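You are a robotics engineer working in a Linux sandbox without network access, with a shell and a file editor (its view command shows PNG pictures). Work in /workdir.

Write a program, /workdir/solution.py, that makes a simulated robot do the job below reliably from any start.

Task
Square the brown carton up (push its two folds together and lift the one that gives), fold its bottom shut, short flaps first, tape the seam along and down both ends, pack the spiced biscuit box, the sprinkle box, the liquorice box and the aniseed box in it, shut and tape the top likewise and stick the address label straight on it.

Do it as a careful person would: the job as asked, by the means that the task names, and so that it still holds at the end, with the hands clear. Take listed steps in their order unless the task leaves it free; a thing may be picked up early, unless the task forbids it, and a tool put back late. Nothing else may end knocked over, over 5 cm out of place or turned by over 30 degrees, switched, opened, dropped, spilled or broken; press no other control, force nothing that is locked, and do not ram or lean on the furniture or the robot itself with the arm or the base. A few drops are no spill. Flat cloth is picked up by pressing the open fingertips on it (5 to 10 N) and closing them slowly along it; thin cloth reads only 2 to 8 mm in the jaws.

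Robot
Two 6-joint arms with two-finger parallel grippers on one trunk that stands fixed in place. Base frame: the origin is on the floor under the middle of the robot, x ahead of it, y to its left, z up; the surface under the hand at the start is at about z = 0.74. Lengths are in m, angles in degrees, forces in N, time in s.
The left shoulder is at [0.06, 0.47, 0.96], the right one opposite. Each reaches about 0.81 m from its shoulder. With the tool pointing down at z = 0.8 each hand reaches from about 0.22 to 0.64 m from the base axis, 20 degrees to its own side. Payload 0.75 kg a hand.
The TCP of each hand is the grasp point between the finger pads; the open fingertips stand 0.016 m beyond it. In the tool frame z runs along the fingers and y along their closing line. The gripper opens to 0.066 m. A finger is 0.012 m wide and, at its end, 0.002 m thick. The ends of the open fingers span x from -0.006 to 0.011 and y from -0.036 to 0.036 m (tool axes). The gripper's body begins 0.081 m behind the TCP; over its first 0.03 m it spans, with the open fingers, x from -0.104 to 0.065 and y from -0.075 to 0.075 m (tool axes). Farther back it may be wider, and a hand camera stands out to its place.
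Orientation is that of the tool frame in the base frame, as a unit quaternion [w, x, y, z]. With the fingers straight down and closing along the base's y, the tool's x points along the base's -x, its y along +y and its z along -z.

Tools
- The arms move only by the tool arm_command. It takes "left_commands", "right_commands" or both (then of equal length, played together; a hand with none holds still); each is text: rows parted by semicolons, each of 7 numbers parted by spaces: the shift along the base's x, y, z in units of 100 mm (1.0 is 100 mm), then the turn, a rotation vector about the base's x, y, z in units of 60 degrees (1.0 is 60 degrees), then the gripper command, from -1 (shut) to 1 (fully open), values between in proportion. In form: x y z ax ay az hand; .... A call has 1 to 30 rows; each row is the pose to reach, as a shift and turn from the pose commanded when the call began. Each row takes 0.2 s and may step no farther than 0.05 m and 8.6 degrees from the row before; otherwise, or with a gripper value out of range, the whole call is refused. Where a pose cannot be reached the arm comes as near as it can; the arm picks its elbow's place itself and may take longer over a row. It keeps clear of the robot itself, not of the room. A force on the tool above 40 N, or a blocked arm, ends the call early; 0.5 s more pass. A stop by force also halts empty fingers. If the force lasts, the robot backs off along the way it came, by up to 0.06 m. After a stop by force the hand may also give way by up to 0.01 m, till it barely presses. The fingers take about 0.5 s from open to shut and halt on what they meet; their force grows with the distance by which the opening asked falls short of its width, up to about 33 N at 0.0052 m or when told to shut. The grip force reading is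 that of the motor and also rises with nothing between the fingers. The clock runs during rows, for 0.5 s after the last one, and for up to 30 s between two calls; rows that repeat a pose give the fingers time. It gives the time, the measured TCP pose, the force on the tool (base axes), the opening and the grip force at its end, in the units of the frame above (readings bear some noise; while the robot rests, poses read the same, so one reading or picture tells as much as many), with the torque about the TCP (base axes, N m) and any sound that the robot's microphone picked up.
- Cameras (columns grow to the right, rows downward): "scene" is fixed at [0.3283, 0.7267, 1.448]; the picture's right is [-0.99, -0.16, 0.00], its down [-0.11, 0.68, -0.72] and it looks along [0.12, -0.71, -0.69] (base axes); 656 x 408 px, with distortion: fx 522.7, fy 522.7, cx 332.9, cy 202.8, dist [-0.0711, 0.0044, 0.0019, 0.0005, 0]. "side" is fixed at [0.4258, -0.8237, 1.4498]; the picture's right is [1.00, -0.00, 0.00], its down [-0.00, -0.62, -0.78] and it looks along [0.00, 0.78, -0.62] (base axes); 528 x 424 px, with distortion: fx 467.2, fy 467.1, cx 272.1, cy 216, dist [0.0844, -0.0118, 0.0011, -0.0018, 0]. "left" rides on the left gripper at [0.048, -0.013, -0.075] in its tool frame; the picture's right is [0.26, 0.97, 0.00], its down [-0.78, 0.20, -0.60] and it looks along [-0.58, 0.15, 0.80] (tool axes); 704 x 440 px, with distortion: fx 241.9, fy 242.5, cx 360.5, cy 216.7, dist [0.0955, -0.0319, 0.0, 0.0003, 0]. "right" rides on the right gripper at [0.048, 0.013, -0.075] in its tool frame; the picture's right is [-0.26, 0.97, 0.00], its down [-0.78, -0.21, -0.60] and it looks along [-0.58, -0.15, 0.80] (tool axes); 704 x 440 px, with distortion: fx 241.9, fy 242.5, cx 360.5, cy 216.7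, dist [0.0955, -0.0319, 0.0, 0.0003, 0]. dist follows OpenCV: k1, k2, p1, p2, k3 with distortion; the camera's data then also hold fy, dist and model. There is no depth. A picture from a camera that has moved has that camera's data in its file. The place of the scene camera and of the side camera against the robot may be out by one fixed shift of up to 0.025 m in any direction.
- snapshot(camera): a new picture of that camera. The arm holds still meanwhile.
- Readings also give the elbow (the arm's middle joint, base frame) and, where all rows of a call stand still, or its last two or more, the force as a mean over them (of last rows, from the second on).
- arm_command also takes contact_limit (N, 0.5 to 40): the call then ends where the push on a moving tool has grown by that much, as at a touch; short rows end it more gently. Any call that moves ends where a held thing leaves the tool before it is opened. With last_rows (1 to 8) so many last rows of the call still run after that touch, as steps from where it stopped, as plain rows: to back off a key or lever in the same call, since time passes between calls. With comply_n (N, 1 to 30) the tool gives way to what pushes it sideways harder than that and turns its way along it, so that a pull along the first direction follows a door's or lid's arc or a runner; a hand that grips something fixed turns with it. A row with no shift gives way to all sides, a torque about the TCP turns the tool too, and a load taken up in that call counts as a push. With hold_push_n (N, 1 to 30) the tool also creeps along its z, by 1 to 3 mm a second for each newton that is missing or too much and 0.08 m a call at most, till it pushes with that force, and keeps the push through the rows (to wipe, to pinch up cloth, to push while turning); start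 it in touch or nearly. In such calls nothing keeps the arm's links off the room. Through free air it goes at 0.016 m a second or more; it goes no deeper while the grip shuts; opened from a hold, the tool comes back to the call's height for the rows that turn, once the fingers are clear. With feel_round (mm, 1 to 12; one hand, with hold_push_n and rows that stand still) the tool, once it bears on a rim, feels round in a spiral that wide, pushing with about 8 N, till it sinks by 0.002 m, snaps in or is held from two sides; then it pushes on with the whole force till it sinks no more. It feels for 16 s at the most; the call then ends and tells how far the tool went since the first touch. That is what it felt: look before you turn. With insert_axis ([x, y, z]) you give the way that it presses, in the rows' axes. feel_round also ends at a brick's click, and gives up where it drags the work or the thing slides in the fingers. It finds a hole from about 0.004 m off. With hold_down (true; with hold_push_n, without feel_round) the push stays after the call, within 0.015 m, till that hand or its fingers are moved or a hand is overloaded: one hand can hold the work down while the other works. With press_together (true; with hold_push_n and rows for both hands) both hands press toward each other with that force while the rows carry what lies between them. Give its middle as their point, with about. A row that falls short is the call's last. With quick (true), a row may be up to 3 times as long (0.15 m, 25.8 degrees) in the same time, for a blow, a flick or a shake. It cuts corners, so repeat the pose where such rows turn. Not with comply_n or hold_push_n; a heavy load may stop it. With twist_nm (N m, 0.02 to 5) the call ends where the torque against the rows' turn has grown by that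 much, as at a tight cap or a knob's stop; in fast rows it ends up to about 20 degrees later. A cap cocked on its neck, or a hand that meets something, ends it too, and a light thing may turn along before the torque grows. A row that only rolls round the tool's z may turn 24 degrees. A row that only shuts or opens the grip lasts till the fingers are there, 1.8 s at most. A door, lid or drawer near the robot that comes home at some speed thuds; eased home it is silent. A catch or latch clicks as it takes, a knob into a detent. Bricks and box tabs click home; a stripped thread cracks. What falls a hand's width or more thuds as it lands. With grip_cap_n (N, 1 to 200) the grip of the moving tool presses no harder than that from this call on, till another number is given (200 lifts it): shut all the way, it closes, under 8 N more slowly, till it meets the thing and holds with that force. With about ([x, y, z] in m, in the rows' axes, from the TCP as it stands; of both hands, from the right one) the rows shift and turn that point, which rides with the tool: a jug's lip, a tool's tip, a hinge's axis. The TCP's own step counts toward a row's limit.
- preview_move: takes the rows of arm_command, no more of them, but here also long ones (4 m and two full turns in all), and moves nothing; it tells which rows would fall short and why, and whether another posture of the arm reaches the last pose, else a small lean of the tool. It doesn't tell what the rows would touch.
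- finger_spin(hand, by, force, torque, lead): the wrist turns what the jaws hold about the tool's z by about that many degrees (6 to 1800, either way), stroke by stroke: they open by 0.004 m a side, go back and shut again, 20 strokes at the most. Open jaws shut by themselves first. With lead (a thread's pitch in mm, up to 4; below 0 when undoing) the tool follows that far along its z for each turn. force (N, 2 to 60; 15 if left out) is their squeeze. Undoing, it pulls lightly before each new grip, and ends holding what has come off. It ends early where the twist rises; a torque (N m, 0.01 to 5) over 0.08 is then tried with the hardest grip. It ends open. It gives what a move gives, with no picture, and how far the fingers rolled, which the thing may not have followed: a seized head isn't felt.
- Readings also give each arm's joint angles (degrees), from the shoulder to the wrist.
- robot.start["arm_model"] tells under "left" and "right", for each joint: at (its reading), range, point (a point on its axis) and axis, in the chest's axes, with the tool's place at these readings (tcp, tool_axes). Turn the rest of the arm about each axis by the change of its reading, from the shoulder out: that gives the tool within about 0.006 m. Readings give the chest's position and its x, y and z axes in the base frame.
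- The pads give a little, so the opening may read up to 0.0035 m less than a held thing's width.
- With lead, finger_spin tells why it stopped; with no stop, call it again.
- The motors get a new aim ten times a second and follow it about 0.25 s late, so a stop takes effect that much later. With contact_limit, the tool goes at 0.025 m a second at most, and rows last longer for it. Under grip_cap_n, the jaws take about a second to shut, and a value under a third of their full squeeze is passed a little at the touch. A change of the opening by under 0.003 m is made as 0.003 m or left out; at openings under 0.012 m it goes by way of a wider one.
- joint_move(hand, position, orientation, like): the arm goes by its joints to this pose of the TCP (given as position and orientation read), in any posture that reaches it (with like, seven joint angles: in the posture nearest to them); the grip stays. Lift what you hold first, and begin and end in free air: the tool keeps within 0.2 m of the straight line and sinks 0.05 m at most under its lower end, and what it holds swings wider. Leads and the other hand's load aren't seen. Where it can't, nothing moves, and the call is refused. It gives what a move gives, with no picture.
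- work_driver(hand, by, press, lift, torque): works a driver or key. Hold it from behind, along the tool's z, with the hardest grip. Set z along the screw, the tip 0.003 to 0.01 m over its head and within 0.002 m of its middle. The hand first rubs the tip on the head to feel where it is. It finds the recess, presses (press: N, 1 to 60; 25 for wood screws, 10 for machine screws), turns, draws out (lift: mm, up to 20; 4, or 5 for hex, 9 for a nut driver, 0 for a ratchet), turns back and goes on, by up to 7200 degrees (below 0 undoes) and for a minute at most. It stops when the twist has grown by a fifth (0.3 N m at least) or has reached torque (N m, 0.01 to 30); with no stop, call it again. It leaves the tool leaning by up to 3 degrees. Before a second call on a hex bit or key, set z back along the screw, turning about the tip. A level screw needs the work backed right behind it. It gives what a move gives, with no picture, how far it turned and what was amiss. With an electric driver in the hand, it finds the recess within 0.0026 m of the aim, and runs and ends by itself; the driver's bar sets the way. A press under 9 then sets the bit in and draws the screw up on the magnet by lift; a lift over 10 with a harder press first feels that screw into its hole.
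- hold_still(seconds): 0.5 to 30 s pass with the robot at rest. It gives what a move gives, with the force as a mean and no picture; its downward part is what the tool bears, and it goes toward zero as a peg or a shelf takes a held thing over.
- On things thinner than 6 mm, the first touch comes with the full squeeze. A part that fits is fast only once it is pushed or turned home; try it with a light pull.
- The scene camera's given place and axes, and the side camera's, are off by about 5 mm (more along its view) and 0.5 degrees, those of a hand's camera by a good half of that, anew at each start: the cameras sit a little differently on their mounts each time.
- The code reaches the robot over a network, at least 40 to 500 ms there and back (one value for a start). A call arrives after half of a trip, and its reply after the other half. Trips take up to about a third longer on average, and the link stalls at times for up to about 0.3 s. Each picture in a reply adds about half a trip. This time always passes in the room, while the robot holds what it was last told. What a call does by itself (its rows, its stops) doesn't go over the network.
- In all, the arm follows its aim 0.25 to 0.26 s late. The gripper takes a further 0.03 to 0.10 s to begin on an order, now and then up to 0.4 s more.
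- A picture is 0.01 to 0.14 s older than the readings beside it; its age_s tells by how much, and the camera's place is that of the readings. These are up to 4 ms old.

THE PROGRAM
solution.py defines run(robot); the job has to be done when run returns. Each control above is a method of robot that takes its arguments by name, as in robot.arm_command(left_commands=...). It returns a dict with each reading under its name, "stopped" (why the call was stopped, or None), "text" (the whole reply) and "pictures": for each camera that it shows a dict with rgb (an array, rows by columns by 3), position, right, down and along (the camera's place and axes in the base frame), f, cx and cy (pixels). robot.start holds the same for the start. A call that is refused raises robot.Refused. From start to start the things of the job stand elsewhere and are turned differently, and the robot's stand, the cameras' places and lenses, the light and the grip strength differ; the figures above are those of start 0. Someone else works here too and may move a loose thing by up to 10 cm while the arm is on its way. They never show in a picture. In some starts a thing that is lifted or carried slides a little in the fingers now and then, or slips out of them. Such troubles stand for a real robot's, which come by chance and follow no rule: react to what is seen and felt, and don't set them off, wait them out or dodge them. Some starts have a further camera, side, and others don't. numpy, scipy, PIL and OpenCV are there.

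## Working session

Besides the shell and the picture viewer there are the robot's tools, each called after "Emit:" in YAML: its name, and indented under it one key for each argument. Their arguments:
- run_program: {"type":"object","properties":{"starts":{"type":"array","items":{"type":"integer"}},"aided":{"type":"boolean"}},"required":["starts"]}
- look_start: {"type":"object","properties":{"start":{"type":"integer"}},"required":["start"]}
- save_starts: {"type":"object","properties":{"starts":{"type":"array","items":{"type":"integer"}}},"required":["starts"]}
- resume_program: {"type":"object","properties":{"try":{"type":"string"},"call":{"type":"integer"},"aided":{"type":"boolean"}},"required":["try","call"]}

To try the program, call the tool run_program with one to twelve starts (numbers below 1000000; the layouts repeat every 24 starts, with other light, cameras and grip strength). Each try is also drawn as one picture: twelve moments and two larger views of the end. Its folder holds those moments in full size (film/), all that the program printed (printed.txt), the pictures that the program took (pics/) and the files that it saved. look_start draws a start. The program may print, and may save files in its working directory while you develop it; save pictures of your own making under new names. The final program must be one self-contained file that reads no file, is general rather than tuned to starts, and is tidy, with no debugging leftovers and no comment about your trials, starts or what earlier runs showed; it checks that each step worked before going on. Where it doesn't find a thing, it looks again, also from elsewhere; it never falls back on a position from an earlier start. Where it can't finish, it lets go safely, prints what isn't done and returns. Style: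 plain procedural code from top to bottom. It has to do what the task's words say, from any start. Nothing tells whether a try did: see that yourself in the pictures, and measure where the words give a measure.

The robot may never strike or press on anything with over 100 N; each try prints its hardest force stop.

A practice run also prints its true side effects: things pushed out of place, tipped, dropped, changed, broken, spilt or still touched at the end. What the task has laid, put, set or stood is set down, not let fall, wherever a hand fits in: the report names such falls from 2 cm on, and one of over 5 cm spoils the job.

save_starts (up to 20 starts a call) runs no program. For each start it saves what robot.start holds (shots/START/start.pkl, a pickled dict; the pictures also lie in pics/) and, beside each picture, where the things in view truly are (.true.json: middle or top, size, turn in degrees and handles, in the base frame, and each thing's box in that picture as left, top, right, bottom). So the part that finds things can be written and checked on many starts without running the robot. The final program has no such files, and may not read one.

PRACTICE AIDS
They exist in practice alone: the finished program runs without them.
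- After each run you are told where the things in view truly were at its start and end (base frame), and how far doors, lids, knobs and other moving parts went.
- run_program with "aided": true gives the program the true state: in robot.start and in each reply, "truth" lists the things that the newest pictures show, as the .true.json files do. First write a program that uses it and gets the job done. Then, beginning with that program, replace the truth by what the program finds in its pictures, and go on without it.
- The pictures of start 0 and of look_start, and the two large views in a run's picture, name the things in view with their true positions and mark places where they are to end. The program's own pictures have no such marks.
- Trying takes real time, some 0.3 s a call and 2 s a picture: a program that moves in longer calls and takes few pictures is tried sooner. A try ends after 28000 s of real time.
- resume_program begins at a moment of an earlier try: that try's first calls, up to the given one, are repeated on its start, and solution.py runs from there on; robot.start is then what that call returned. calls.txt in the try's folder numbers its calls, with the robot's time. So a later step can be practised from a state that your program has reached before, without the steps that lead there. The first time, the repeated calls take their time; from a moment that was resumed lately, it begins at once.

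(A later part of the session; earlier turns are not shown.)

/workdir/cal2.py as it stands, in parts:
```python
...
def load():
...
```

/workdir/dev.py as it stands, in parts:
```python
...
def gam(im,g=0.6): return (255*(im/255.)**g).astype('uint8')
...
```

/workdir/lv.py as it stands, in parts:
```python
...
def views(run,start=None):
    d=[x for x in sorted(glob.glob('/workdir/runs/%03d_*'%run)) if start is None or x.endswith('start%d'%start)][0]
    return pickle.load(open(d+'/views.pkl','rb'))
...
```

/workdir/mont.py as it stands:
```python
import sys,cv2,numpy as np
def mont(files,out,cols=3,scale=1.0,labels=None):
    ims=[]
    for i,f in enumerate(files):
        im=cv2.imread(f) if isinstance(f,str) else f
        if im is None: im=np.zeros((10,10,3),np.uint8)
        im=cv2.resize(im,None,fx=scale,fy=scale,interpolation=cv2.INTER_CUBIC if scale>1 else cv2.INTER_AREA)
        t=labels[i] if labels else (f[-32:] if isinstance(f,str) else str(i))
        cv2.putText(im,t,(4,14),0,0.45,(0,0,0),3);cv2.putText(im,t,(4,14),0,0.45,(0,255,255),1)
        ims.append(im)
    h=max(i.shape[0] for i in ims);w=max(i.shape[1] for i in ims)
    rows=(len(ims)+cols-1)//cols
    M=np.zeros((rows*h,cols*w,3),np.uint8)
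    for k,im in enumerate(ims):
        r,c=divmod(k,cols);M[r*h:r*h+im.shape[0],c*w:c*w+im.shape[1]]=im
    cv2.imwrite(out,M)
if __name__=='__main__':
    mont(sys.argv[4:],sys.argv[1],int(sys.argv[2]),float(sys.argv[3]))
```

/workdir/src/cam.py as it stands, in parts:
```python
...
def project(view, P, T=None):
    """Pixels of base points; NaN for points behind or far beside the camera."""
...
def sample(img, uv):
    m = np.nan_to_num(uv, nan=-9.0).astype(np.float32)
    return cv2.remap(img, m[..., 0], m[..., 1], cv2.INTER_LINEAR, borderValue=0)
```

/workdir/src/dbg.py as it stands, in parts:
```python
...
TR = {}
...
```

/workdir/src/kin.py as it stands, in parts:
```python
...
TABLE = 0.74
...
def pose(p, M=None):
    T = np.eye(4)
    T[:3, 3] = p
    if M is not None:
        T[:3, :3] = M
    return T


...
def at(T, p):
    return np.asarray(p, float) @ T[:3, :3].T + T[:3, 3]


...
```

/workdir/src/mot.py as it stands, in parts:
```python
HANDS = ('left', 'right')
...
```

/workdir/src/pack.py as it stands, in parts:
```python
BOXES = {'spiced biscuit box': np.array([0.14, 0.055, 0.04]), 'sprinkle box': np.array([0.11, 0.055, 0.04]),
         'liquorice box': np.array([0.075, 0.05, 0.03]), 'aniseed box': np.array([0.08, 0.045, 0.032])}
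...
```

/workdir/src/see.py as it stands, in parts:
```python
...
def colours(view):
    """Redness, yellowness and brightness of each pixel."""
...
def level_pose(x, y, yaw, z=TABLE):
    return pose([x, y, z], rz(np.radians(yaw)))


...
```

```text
truly, at the start (base frame, m): brown carton middle [0.391, -0.021, 0.742], turned -101.0 degrees; spiced biscuit box middle [0.254, 0.337, 0.76], turned 173.0 degrees; brown carton inside top [0.348, -0.013, 0.828], turned -101.0 degrees; sprinkle box middle [0.4, 0.193, 0.76], turned 94.0 degrees; liquorice box middle [0.532, 0.165, 0.755], turned 99.0 degrees; aniseed box middle [0.564, 0.299, 0.756], turned 118.0 degrees; address label middle [0.581, -0.33, 0.815], turned -74.0 degrees; blue tape gun middle [0.358, -0.486, 0.769], turned -3.0 degrees; label feeder middle [0.606, -0.323, 0.777], turned -74.0 degrees; brown carton right top flap middle [0.44, -0.24, 0.745], turned to -0.0 degrees (shut 90.0, open 0.0); brown carton right wall middle [0.352, -0.223, 0.745], turned to 2.0 degrees (shut 90.0, open 0.0); brown carton back top flap middle [0.451, -0.206, 0.752], turned to 0.0 degrees (shut 90.0, open 0.0); brown carton back wall middle [0.359, -0.188, 0.752], turned to 178.0 degrees (shut 90.0, open 0.0); brown carton left wall middle [0.398, 0.013, 0.749], turned to 2.0 degrees (shut 90.0, open 0.0); brown carton left bottom flap middle [0.31, 0.031, 0.749], turned to 0.0 degrees (shut 90.0, open 0.0); brown carton left top flap middle [0.486, -0.004, 0.749], turned to 0.0 degrees (shut 90.0, open 0.0)
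truly, at the end (base frame, m): brown carton middle [0.391, -0.021, 0.742], turned -101.0 degrees; spiced biscuit box middle [0.254, 0.337, 0.76], turned 173.0 degrees; brown carton inside top [0.348, -0.013, 0.828], turned -101.0 degrees; sprinkle box middle [0.4, 0.193, 0.76], turned 94.0 degrees; liquorice box middle [0.532, 0.165, 0.755], turned 99.0 degrees; aniseed box middle [0.564, 0.299, 0.756], turned 118.0 degrees; address label middle [0.581, -0.33, 0.815], turned -74.0 degrees; label feeder middle [0.606, -0.323, 0.777], turned -74.0 degrees; brown carton right top flap middle [0.44, -0.24, 0.745], turned to -0.0 degrees (shut 90.0, open 0.0); blue tape gun middle [0.358, -0.486, 0.769], turned -3.0 degrees; brown carton back top flap middle [0.451, -0.206, 0.752], turned to 0.0 degrees (shut 90.0, open 0.0); brown carton right wall middle [0.352, -0.223, 0.745], turned to 2.0 degrees (shut 90.0, open 0.0); brown carton back wall middle [0.359, -0.188, 0.752], turned to 178.0 degrees (shut 90.0, open 0.0); brown carton left bottom flap middle [0.31, 0.031, 0.749], turned to 0.0 degrees (shut 90.0, open 0.0); brown carton left wall middle [0.398, 0.013, 0.749], turned to 2.0 degrees (shut 90.0, open 0.0); brown carton right bottom flap middle [0.264, -0.205, 0.745], turned to -0.0 degrees (shut 90.0, open 0.0)
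truly, parts that move: brown carton right top flap turns from 90 (shut) to 0 (open) degrees: -0 at the start, -0 to -0 on the way, -0 at the end; brown carton right wall turns from 90 (shut) to 0 (open) degrees: 2 at the start, 2 to 2 on the way, 2 at the end; brown carton back top flap turns from 90 (shut) to 0 (open) degrees: 0 at the start, 0 to 0 on the way, 0 at the end; brown carton back wall turns from 90 (shut) to 0 (open) degrees: 178 at the start, 178 to 178 on the way, 178 at the end; brown carton left wall turns from 90 (shut) to 0 (open) degrees: 2 at the start, 2 to 2 on the way, 2 at the end; brown carton left bottom flap turns from 90 (shut) to 0 (open) degrees: 0 at the start, 0 to 0 on the way, 0 at the end; brown carton left top flap turns from 90 (shut) to 0 (open) degrees: 0 at the start, 0 to 0 on the way, 0 at the end; brown carton back bottom flap turns from 90 (shut) to 0 (open) degrees: 0 at the start, 0 to 0 on the way, 0 at the end
[ 0.385 -0.024 -9.   ] [133, 153, 129, 201, 181, 112, 165, 191, 118, 122, 187, 127, 135, 132, 127, 123, 124, 147] {'left': array([-0.3, -0.6,  0.3,  1.6, -0.6, -2.4, -0.8,  2.1,  0.5]), 'right': array([-0. , -0.2, -0.2,  0. ,  1. , -1.2,  2.1,  1.6, -0.3])}
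MARK cal 28 t=49
['address label', 'aniseed box', 'blue tape gun', 'label feeder', 'leaflet', 'liquorice box', 'spiced biscuit box', 'sprinkle box']

start 9: the program ran to its end; ended at 56 s after 36 calls; force stops 0; side effects: none; picture: runs/101_start9/film.png
truly, at the start (base frame, m): brown carton middle [0.4, 0.085, 0.742], turned -90.0 degrees; spiced biscuit box middle [0.409, 0.431, 0.76], turned -92.0 degrees; brown carton inside top [0.355, 0.085, 0.828], turned -90.0 degrees; sprinkle box middle [0.404, 0.282, 0.76], turned 164.0 degrees; liquorice box middle [0.595, 0.325, 0.755], turned 17.0 degrees; aniseed box middle [0.593, -0.02, 0.756], turned 51.0 degrees; address label middle [0.615, -0.27, 0.815], turned -90.0 degrees; brown carton left bottom flap middle [0.31, 0.12, 0.749], turned to 0.0 degrees (shut 90.0, open 0.0); brown carton left wall middle [0.4, 0.12, 0.749], turned to 2.0 degrees (shut 90.0, open 0.0); brown carton front bottom flap middle [0.306, 0.085, 0.742], turned to 0.0 degrees (shut 90.0, open 0.0); brown carton left top flap middle [0.49, 0.12, 0.749], turned to 0.0 degrees (shut 90.0, open 0.0); brown carton front top flap middle [0.494, 0.085, 0.742], turned to 0.0 degrees (shut 90.0, open 0.0); blue tape gun middle [0.409, -0.343, 0.769], turned -10.0 degrees
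truly, at the end (base frame, m): brown carton middle [0.4, 0.085, 0.742], turned -90.0 degrees; spiced biscuit box middle [0.409, 0.431, 0.76], turned -92.0 degrees; brown carton inside top [0.355, 0.085, 0.828], turned -90.0 degrees; sprinkle box middle [0.404, 0.282, 0.76], turned 164.0 degrees; liquorice box middle [0.595, 0.325, 0.755], turned 17.0 degrees; aniseed box middle [0.593, -0.02, 0.756], turned 51.0 degrees; address label middle [0.615, -0.27, 0.815], turned -90.0 degrees; label feeder middle [0.641, -0.27, 0.777], turned -90.0 degrees; blue tape gun middle [0.409, -0.343, 0.769], turned -10.0 degrees; brown carton right top flap middle [0.49, -0.12, 0.745], turned to -0.0 degrees (shut 90.0, open 0.0); brown carton back top flap middle [0.494, -0.085, 0.752], turned to 0.0 degrees (shut 90.0, open 0.0); brown carton right wall middle [0.4, -0.12, 0.745], turned to 2.0 degrees (shut 90.0, open 0.0); brown carton back wall middle [0.4, -0.085, 0.752], turned to 178.0 degrees (shut 90.0, open 0.0); brown carton left wall middle [0.4, 0.12, 0.749], turned to 2.0 degrees (shut 90.0, open 0.0); brown carton left bottom flap middle [0.31, 0.12, 0.749], turned to 0.0 degrees (shut 90.0, open 0.0); brown carton left top flap middle [0.49, 0.12, 0.749], turned to 0.0 degrees (shut 90.0, open 0.0)
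truly, parts that move: brown carton left bottom flap turns from 90 (shut) to 0 (open) degrees: 0 at the start, 0 to 0 on the way, 0 at the end; brown carton left wall turns from 90 (shut) to 0 (open) degrees: 2 at the start, 2 to 2 on the way, 2 at the end; brown carton front bottom flap turns from 90 (shut) to 0 (open) degrees: 0 at the start, 0 to 0 on the way, 0 at the end; brown carton left top flap turns from 90 (shut) to 0 (open) degrees: 0 at the start, 0 to 0 on the way, 0 at the end; brown carton front top flap turns from 90 (shut) to 0 (open) degrees: 0 at the start, 0 to 0 on the way, 0 at the end; brown carton right wall turns from 90 (shut) to 0 (open) degrees: 2 at the start, 2 to 2 on the way, 2 at the end; brown carton back bottom flap turns from 90 (shut) to 0 (open) degrees: 0 at the start, 0 to 0 on the way, 0 at the end; brown carton back wall turns from 90 (shut) to 0 (open) degrees: 178 at the start, 178 to 178 on the way, 178 at the end
[ 0.4    0.077 -3.   ] [129, 130, 128, 216, 147, 130, 177, 184, 105, 114, 132, 143, 119, 133, 138, 125, 129, 155] {'left': array([ 0.1,  0. , -0.3, -0.2,  2.3,  2.2,  6.5, -0.9,  0.3]), 'right': array([ 0.3,  0.3, -0.3, -1.4,  0.7,  0.8,  0.8,  4.2,  0.1])}
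MARK cal 27 t=43
['address label', 'aniseed box', 'blue tape gun', 'label feeder', 'liquorice box', 'spiced biscuit box', 'sprinkle box']

start 10: the program ran to its end; ended at 53 s after 36 calls; force stops 0; side effects: none; picture: runs/101_start10/film.png
truly, at the start (base frame, m): brown carton middle [0.4, 0.085, 0.742], turned -90.0 degrees; spiced biscuit box middle [0.282, 0.305, 0.76], turned -71.0 degrees; brown carton inside top [0.355, 0.085, 0.828], turned -90.0 degrees; sprinkle box middle [0.386, 0.375, 0.76], turned -77.0 degrees; liquorice box middle [0.621, 0.199, 0.755], turned -86.0 degrees; aniseed box middle [0.569, 0.295, 0.756], turned 80.0 degrees; address label middle [0.615, -0.27, 0.815], turned -90.0 degrees; brown carton back bottom flap middle [0.306, -0.085, 0.752], turned to 0.0 degrees (shut 90.0, open 0.0); brown carton back wall middle [0.4, -0.085, 0.752], turned to 178.0 degrees (shut 90.0, open 0.0); brown carton left wall middle [0.4, 0.12, 0.749], turned to 2.0 degrees (shut 90.0, open 0.0); brown carton left bottom flap middle [0.31, 0.12, 0.749], turned to 0.0 degrees (shut 90.0, open 0.0); brown carton back top flap middle [0.494, -0.085, 0.752], turned to 0.0 degrees (shut 90.0, open 0.0); brown carton front bottom flap middle [0.306, 0.085, 0.742], turned to 0.0 degrees (shut 90.0, open 0.0); brown carton left top flap middle [0.49, 0.12, 0.749], turned to 0.0 degrees (shut 90.0, open 0.0); brown carton front top flap middle [0.494, 0.085, 0.742], turned to 0.0 degrees (shut 90.0, open 0.0); blue tape gun middle [0.409, -0.343, 0.769], turned -10.0 degrees
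truly, at the end (base frame, m): brown carton middle [0.4, 0.085, 0.742], turned -90.0 degrees; spiced biscuit box middle [0.282, 0.305, 0.76], turned -71.0 degrees; brown carton inside top [0.355, 0.085, 0.828], turned -90.0 degrees; sprinkle box middle [0.386, 0.375, 0.76], turned -77.0 degrees; liquorice box middle [0.621, 0.199, 0.755], turned -86.0 degrees; aniseed box middle [0.569, 0.295, 0.756], turned 80.0 degrees; address label middle [0.615, -0.27, 0.815], turned -90.0 degrees; label feeder middle [0.641, -0.27, 0.777], turned -90.0 degrees; blue tape gun middle [0.409, -0.343, 0.769], turned -10.0 degrees; brown carton right top flap middle [0.49, -0.12, 0.745], turned to -0.0 degrees (shut 90.0, open 0.0); brown carton back top flap middle [0.494, -0.085, 0.752], turned to 0.0 degrees (shut 90.0, open 0.0); brown carton right wall middle [0.4, -0.12, 0.745], turned to 2.0 degrees (shut 90.0, open 0.0); brown carton back wall middle [0.4, -0.085, 0.752], turned to 178.0 degrees (shut 90.0, open 0.0); brown carton left wall middle [0.4, 0.12, 0.749], turned to 2.0 degrees (shut 90.0, open 0.0); brown carton left bottom flap middle [0.31, 0.12, 0.749], turned to 0.0 degrees (shut 90.0, open 0.0); brown carton left top flap middle [0.49, 0.12, 0.749], turned to 0.0 degrees (shut 90.0, open 0.0)
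truly, parts that move: brown carton back bottom flap turns from 90 (shut) to 0 (open) degrees: 0 at the start, 0 to 0 on the way, 0 at the end; brown carton back wall turns from 90 (shut) to 0 (open) degrees: 178 at the start, 178 to 178 on the way, 178 at the end; brown carton left wall turns from 90 (shut) to 0 (open) degrees: 2 at the start, 2 to 2 on the way, 2 at the end; brown carton left bottom flap turns from 90 (shut) to 0 (open) degrees: 0 at the start, 0 to 0 on the way, 0 at the end; brown carton back top flap turns from 90 (shut) to 0 (open) degrees: 0 at the start, 0 to 0 on the way, 0 at the end; brown carton front bottom flap turns from 90 (shut) to 0 (open) degrees: 0 at the start, 0 to 0 on the way, 0 at the end; brown carton left top flap turns from 90 (shut) to 0 (open) degrees: 0 at the start, 0 to 0 on the way, 0 at the end; brown carton front top flap turns from 90 (shut) to 0 (open) degrees: 0 at the start, 0 to 0 on the way, 0 at the end
[0.408 0.081 0.   ] [186, 136, 137, 199, 150, 129, 180, 183, 115, 117, 152, 175, 142, 142, 133, 174, 134, 136] {'left': array([ 0.1, -0.1, -0.2, -0.2,  0.8,  5.8,  0.2, -0.6,  0.2]), 'right': array([-0. ,  0.3, -0.6, -0.6,  0. ,  6.8, -2.6,  1.6,  0.1])}
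MARK cal 27 t=41
['address label', 'aniseed box', 'blue tape gun', 'label feeder', 'liquorice box', 'spiced biscuit box', 'sprinkle box']

start 11: the program ran to its end; ended at 57 s after 36 calls; force stops 0; side effects: none; picture: runs/101_start11/film.png
truly, at the start (base frame, m): brown carton middle [0.362, 0.106, 0.742], turned -81.0 degrees; spiced biscuit box middle [0.388, 0.316, 0.76], turned 8.0 degrees; brown carton inside top [0.318, 0.099, 0.828], turned -81.0 degrees; sprinkle box middle [0.542, 0.435, 0.76], turned -15.0 degrees; liquorice box middle [0.653, 0.115, 0.755], turned -112.0 degrees; aniseed box middle [0.574, 0.249, 0.756], turned 3.0 degrees; address label middle [0.676, -0.27, 0.815], turned -86.0 degrees; brown carton back wall middle [0.389, -0.062, 0.752], turned to 178.0 degrees (shut 90.0, open 0.0); brown carton back bottom flap middle [0.296, -0.077, 0.752], turned to 0.0 degrees (shut 90.0, open 0.0); brown carton back top flap middle [0.482, -0.047, 0.752], turned to 0.0 degrees (shut 90.0, open 0.0); brown carton front bottom flap middle [0.269, 0.091, 0.742], turned to 0.0 degrees (shut 90.0, open 0.0); brown carton left wall middle [0.356, 0.14, 0.749], turned to 2.0 degrees (shut 90.0, open 0.0); brown carton left bottom flap middle [0.267, 0.126, 0.749], turned to 0.0 degrees (shut 90.0, open 0.0); brown carton front top flap middle [0.454, 0.121, 0.742], turned to 0.0 degrees (shut 90.0, open 0.0); brown carton left top flap middle [0.445, 0.155, 0.749], turned to 0.0 degrees (shut 90.0, open 0.0); blue tape gun middle [0.444, -0.3, 0.769], turned -10.0 degrees
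truly, at the end (base frame, m): brown carton middle [0.362, 0.106, 0.742], turned -81.0 degrees; spiced biscuit box middle [0.388, 0.316, 0.76], turned 8.0 degrees; brown carton inside top [0.318, 0.099, 0.828], turned -81.0 degrees; sprinkle box middle [0.542, 0.435, 0.76], turned -15.0 degrees; liquorice box middle [0.653, 0.115, 0.755], turned -112.0 degrees; aniseed box middle [0.574, 0.249, 0.756], turned 3.0 degrees; address label middle [0.676, -0.27, 0.815], turned -86.0 degrees; label feeder middle [0.702, -0.268, 0.777], turned -86.0 degrees; blue tape gun middle [0.444, -0.3, 0.769], turned -10.0 degrees; brown carton right top flap middle [0.483, -0.082, 0.745], turned to -0.0 degrees (shut 90.0, open 0.0); brown carton left top flap middle [0.445, 0.155, 0.749], turned to 0.0 degrees (shut 90.0, open 0.0); brown carton left wall middle [0.356, 0.14, 0.749], turned to 2.0 degrees (shut 90.0, open 0.0); brown carton back top flap middle [0.482, -0.047, 0.752], turned to 0.0 degrees (shut 90.0, open 0.0); brown carton front top flap middle [0.454, 0.121, 0.742], turned to 0.0 degrees (shut 90.0, open 0.0); brown carton left bottom flap middle [0.267, 0.126, 0.749], turned to 0.0 degrees (shut 90.0, open 0.0); brown carton front bottom flap middle [0.269, 0.091, 0.742], turned to 0.0 degrees (shut 90.0, open 0.0)
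truly, parts that move: brown carton back wall turns from 90 (shut) to 0 (open) degrees: 178 at the start, 178 to 178 on the way, 178 at the end; brown carton back bottom flap turns from 90 (shut) to 0 (open) degrees: 0 at the start, 0 to 0 on the way, 0 at the end; brown carton back top flap turns from 90 (shut) to 0 (open) degrees: 0 at the start, 0 to 0 on the way, 0 at the end; brown carton front bottom flap turns from 90 (shut) to 0 (open) degrees: 0 at the start, 0 to 0 on the way, 0 at the end; brown carton left wall turns from 90 (shut) to 0 (open) degrees: 2 at the start, 2 to 2 on the way, 2 at the end; brown carton left bottom flap turns from 90 (shut) to 0 (open) degrees: 0 at the start, 0 to 0 on the way, 0 at the end; brown carton front top flap turns from 90 (shut) to 0 (open) degrees: 0 at the start, 0 to 0 on the way, 0 at the end; brown carton left top flap turns from 90 (shut) to 0 (open) degrees: 0 at the start, 0 to 0 on the way, 0 at the end
[ 0.366  0.111 12.   ] [216, 128, 159, 208, 164, 171, 166, 150, 114, 115, 135, 122, 141, 127, 122, 135, 161, 107] {'left': array([-0.5,  0.2, -0.4,  1.8, -1.7, -1.5, -6.4,  1.9,  0.4]), 'right': array([ 0.2,  0.4, -0.3, -2.1,  1.2, -4.8, -0.1,  3.7,  0.1])}
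MARK cal 27 t=44
['address label', 'aniseed box', 'blue tape gun', 'label feeder', 'liquorice box', 'spiced biscuit box', 'sprinkle box']
```

```bash
cd /workdir; ls runs | tail -13; du -sh runs; df -h . | tail -1
```

```text
100_start18
101_start0
101_start1
101_start10
101_start11
101_start2
101_start3
101_start4
101_start5
101_start6
101_start7
101_start8
101_start9
1.3G	runs
/dev/vda        252G  2.9G   79G   4% /
```

```bash
cd /workdir; cat lv.py; cat > q.py <<'E'
from dev import *
ims=[]
for s in (0,3,6,9):
    V=pickle.load(open(glob.glob(f'runs/101_start{s}/**/views.pkl',recursive=True)[0],'rb'))
    ims+=[gam(v['rgb'][:,:,::-1],0.85) for v in V if v['tag']!='survey'][:5]
mont([ims[i+5*j] for i in range(5) for j in range(4)],'v/a.png',4,0.68)
E
python3 q.py
```

```text
PARTS='kin cam mot see start sq stand flap turn tape pack'.split()
import sys,glob,json,pickle
exec(''.join(open('/workdir/src/%s.py'%p).read() for p in PARTS))
from dev import gam,draw
from mont import mont
np.set_printoptions(precision=3,suppress=True,linewidth=200)
def views(run,start=None):
    d=[x for x in sorted(glob.glob('/workdir/runs/%03d_*'%run)) if start is None or x.endswith('start%d'%start)][0]
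    return pickle.load(open(d+'/views.pkl','rb'))
def save(ims,cols=3,sc=1,names=None): mont([gam(np.ascontiguousarray(i[:,:,::-1]),0.75) for i in ims],'v/a.png',cols,sc,names or ['']*len(ims))
```

View /workdir/v/a.png

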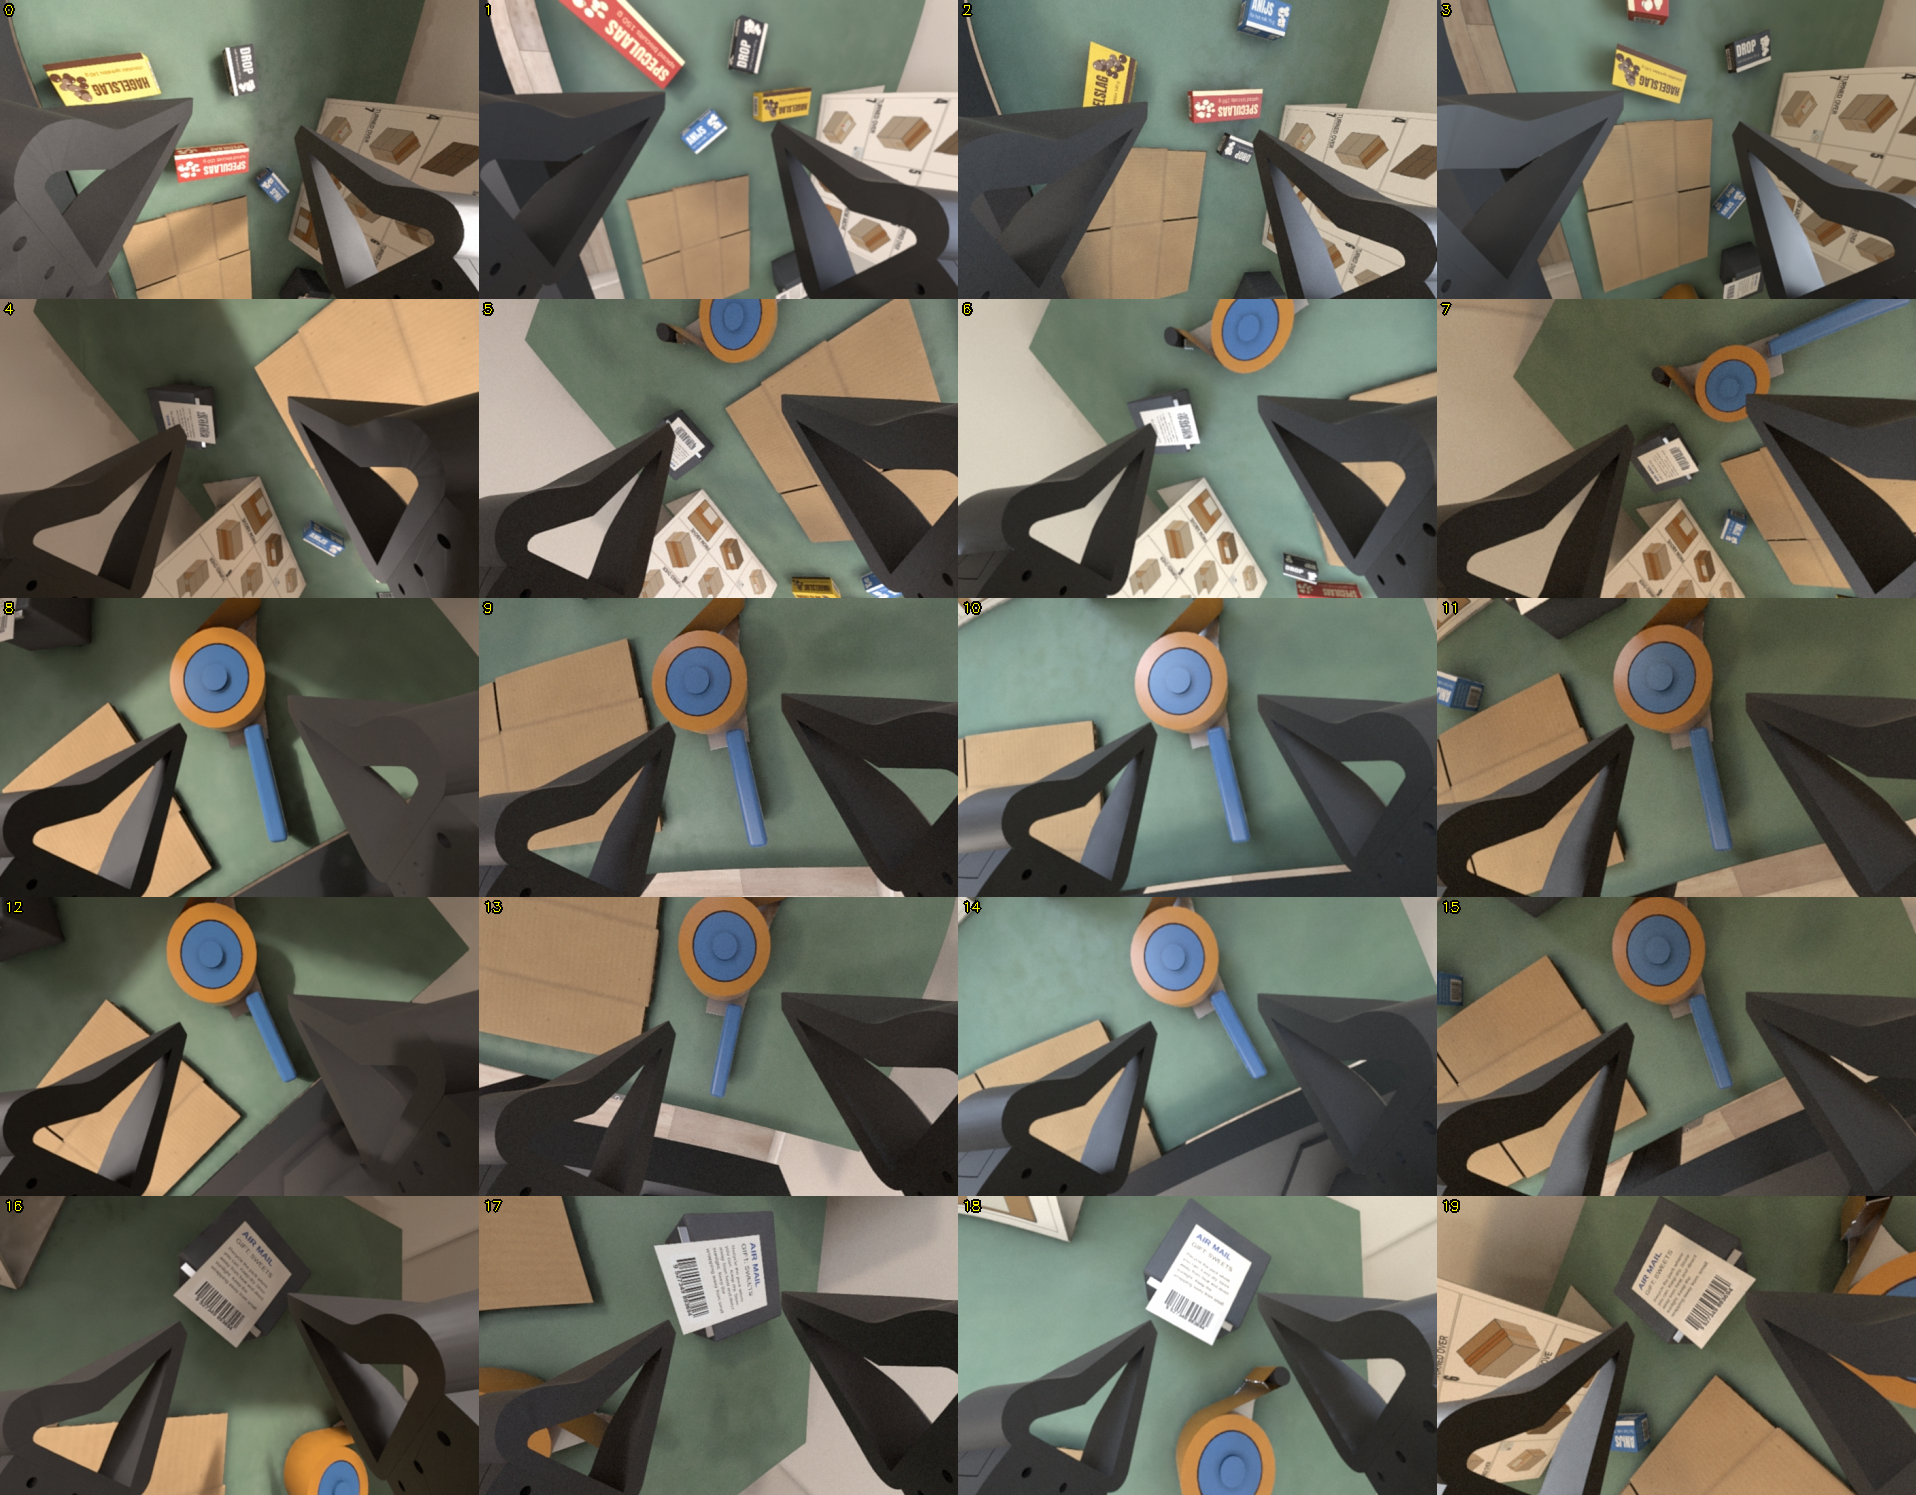

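```bash
cd /workdir; cat > q.py <<'E'
from lv import *
rng=np.random.default_rng(0)
cls={k:[] for k in ('table','card','red','yellow','black','blue','label','feeder','hub','roll')}
def gl(TR):
    g=TR['blue tape gun'];c=np.array(g['centre']);d=c-np.array(g['handles'][0])
    return level_pose(c[0],c[1],np.degrees(np.arctan2(d[1],d[0])-np.arctan2(0.0175,0.0935)),0.769)
for s in (0,1,2,3,5,6,8,9,10,11):
    V=views(101,s);TR=V[-1]['TR'];G=gl(TR)
    c=TR['brown carton'];C=level_pose(*c['centre'][:2],c['yaw']+90)
    def rect(F,a,b,n=40): return at(F,rng.uniform(-0.4,0.4,(n,3))*[a,b,0])
    for v in V:
        if v['camera'] not in HANDS and 0: continue
        r,y,b=colours(v)
        def add(k,P):
            uv=project(v,P)[None];ok=sample(v['clear'],uv)[0]>0.99
            cls[k].append(np.column_stack([sample(f,uv)[0] for f in (r,y,b)])[ok])
        P=rng.uniform([0.3,-0.6,TABLE],[0.62,0.48,TABLE],(200,3));add('table',P)
        add('card',rect(C@pose([0,-0.085,0.01]),0.27,0.41))
        for k,n in zip(('red','yellow','black','blue'),BOXES):
            t=TR[n];add(k,rect(level_pose(*t['centre'][:2],t['yaw'],TABLE+t['size'][2]),*t['size'][:2]))
        t=TR['address label'];L=level_pose(*t['centre'][:2],t['yaw']+90,0.815);add('label',rect(L,0.114,0.076))
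        add('feeder',rect(L@pose([0.026,0,-0.04]),0.1,0.1));add('hub',rect(G@pose([0.036,0.007,0.026]),0.05,0.05))
        a=rng.uniform(0,7,40);add('roll',at(G,np.column_stack([0.036+0.047*np.cos(a),0.007+0.047*np.sin(a),0*a+0.024])))
ims=[]
for k,d in cls.items():
    d=np.vstack(d);big=k in ('red','yellow','blue','hub','roll');R=1.8 if big else 0.6
    H=np.histogram2d(-d[:,1],d[:,0],120,[[-R,R],[-R,R]])[0];im=cv2.applyColorMap((255*np.log1p(H)/np.log1p(H.max())).astype('uint8'),cv2.COLORMAP_INFERNO);im=cv2.resize(im,(360,360),interpolation=0)
    st_=0.5 if big else 0.1
    for g in np.arange(-R//st_*st_,R,st_):
        u=int(round(180+g/R*180))
        if 0<=u<360: im[u,::(1 if abs(g)<1e-6 else 6)]=(0,200,0);im[::(1 if abs(g)<1e-6 else 6),u]=(0,200,0)
    ims.append(im);print(k,np.percentile(d[:,2],[2,10,25,50,75,90]).round())
mont(ims,'v/a.png',5,1,list(cls))
E
python3 q.py
```

```text
table [ 42.  70. 101. 136. 170. 201.]
card [ 92. 130. 151. 169. 192. 218.]
red [ 66.  95. 138. 207. 238. 252.]
yellow [ 42.  80. 117. 172. 218. 248.]
black [ 34.  57.  79. 118. 159. 210.]
blue [ 62.  79. 107. 153. 198. 229.]
label [ 34.  56.  95. 154. 211. 240.]
feeder [ 25.  32.  46. 105. 198. 234.]
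hub [ 54.  80. 100. 124. 151. 177.]
roll [ 43.  74.  97. 132. 164. 199.]
```

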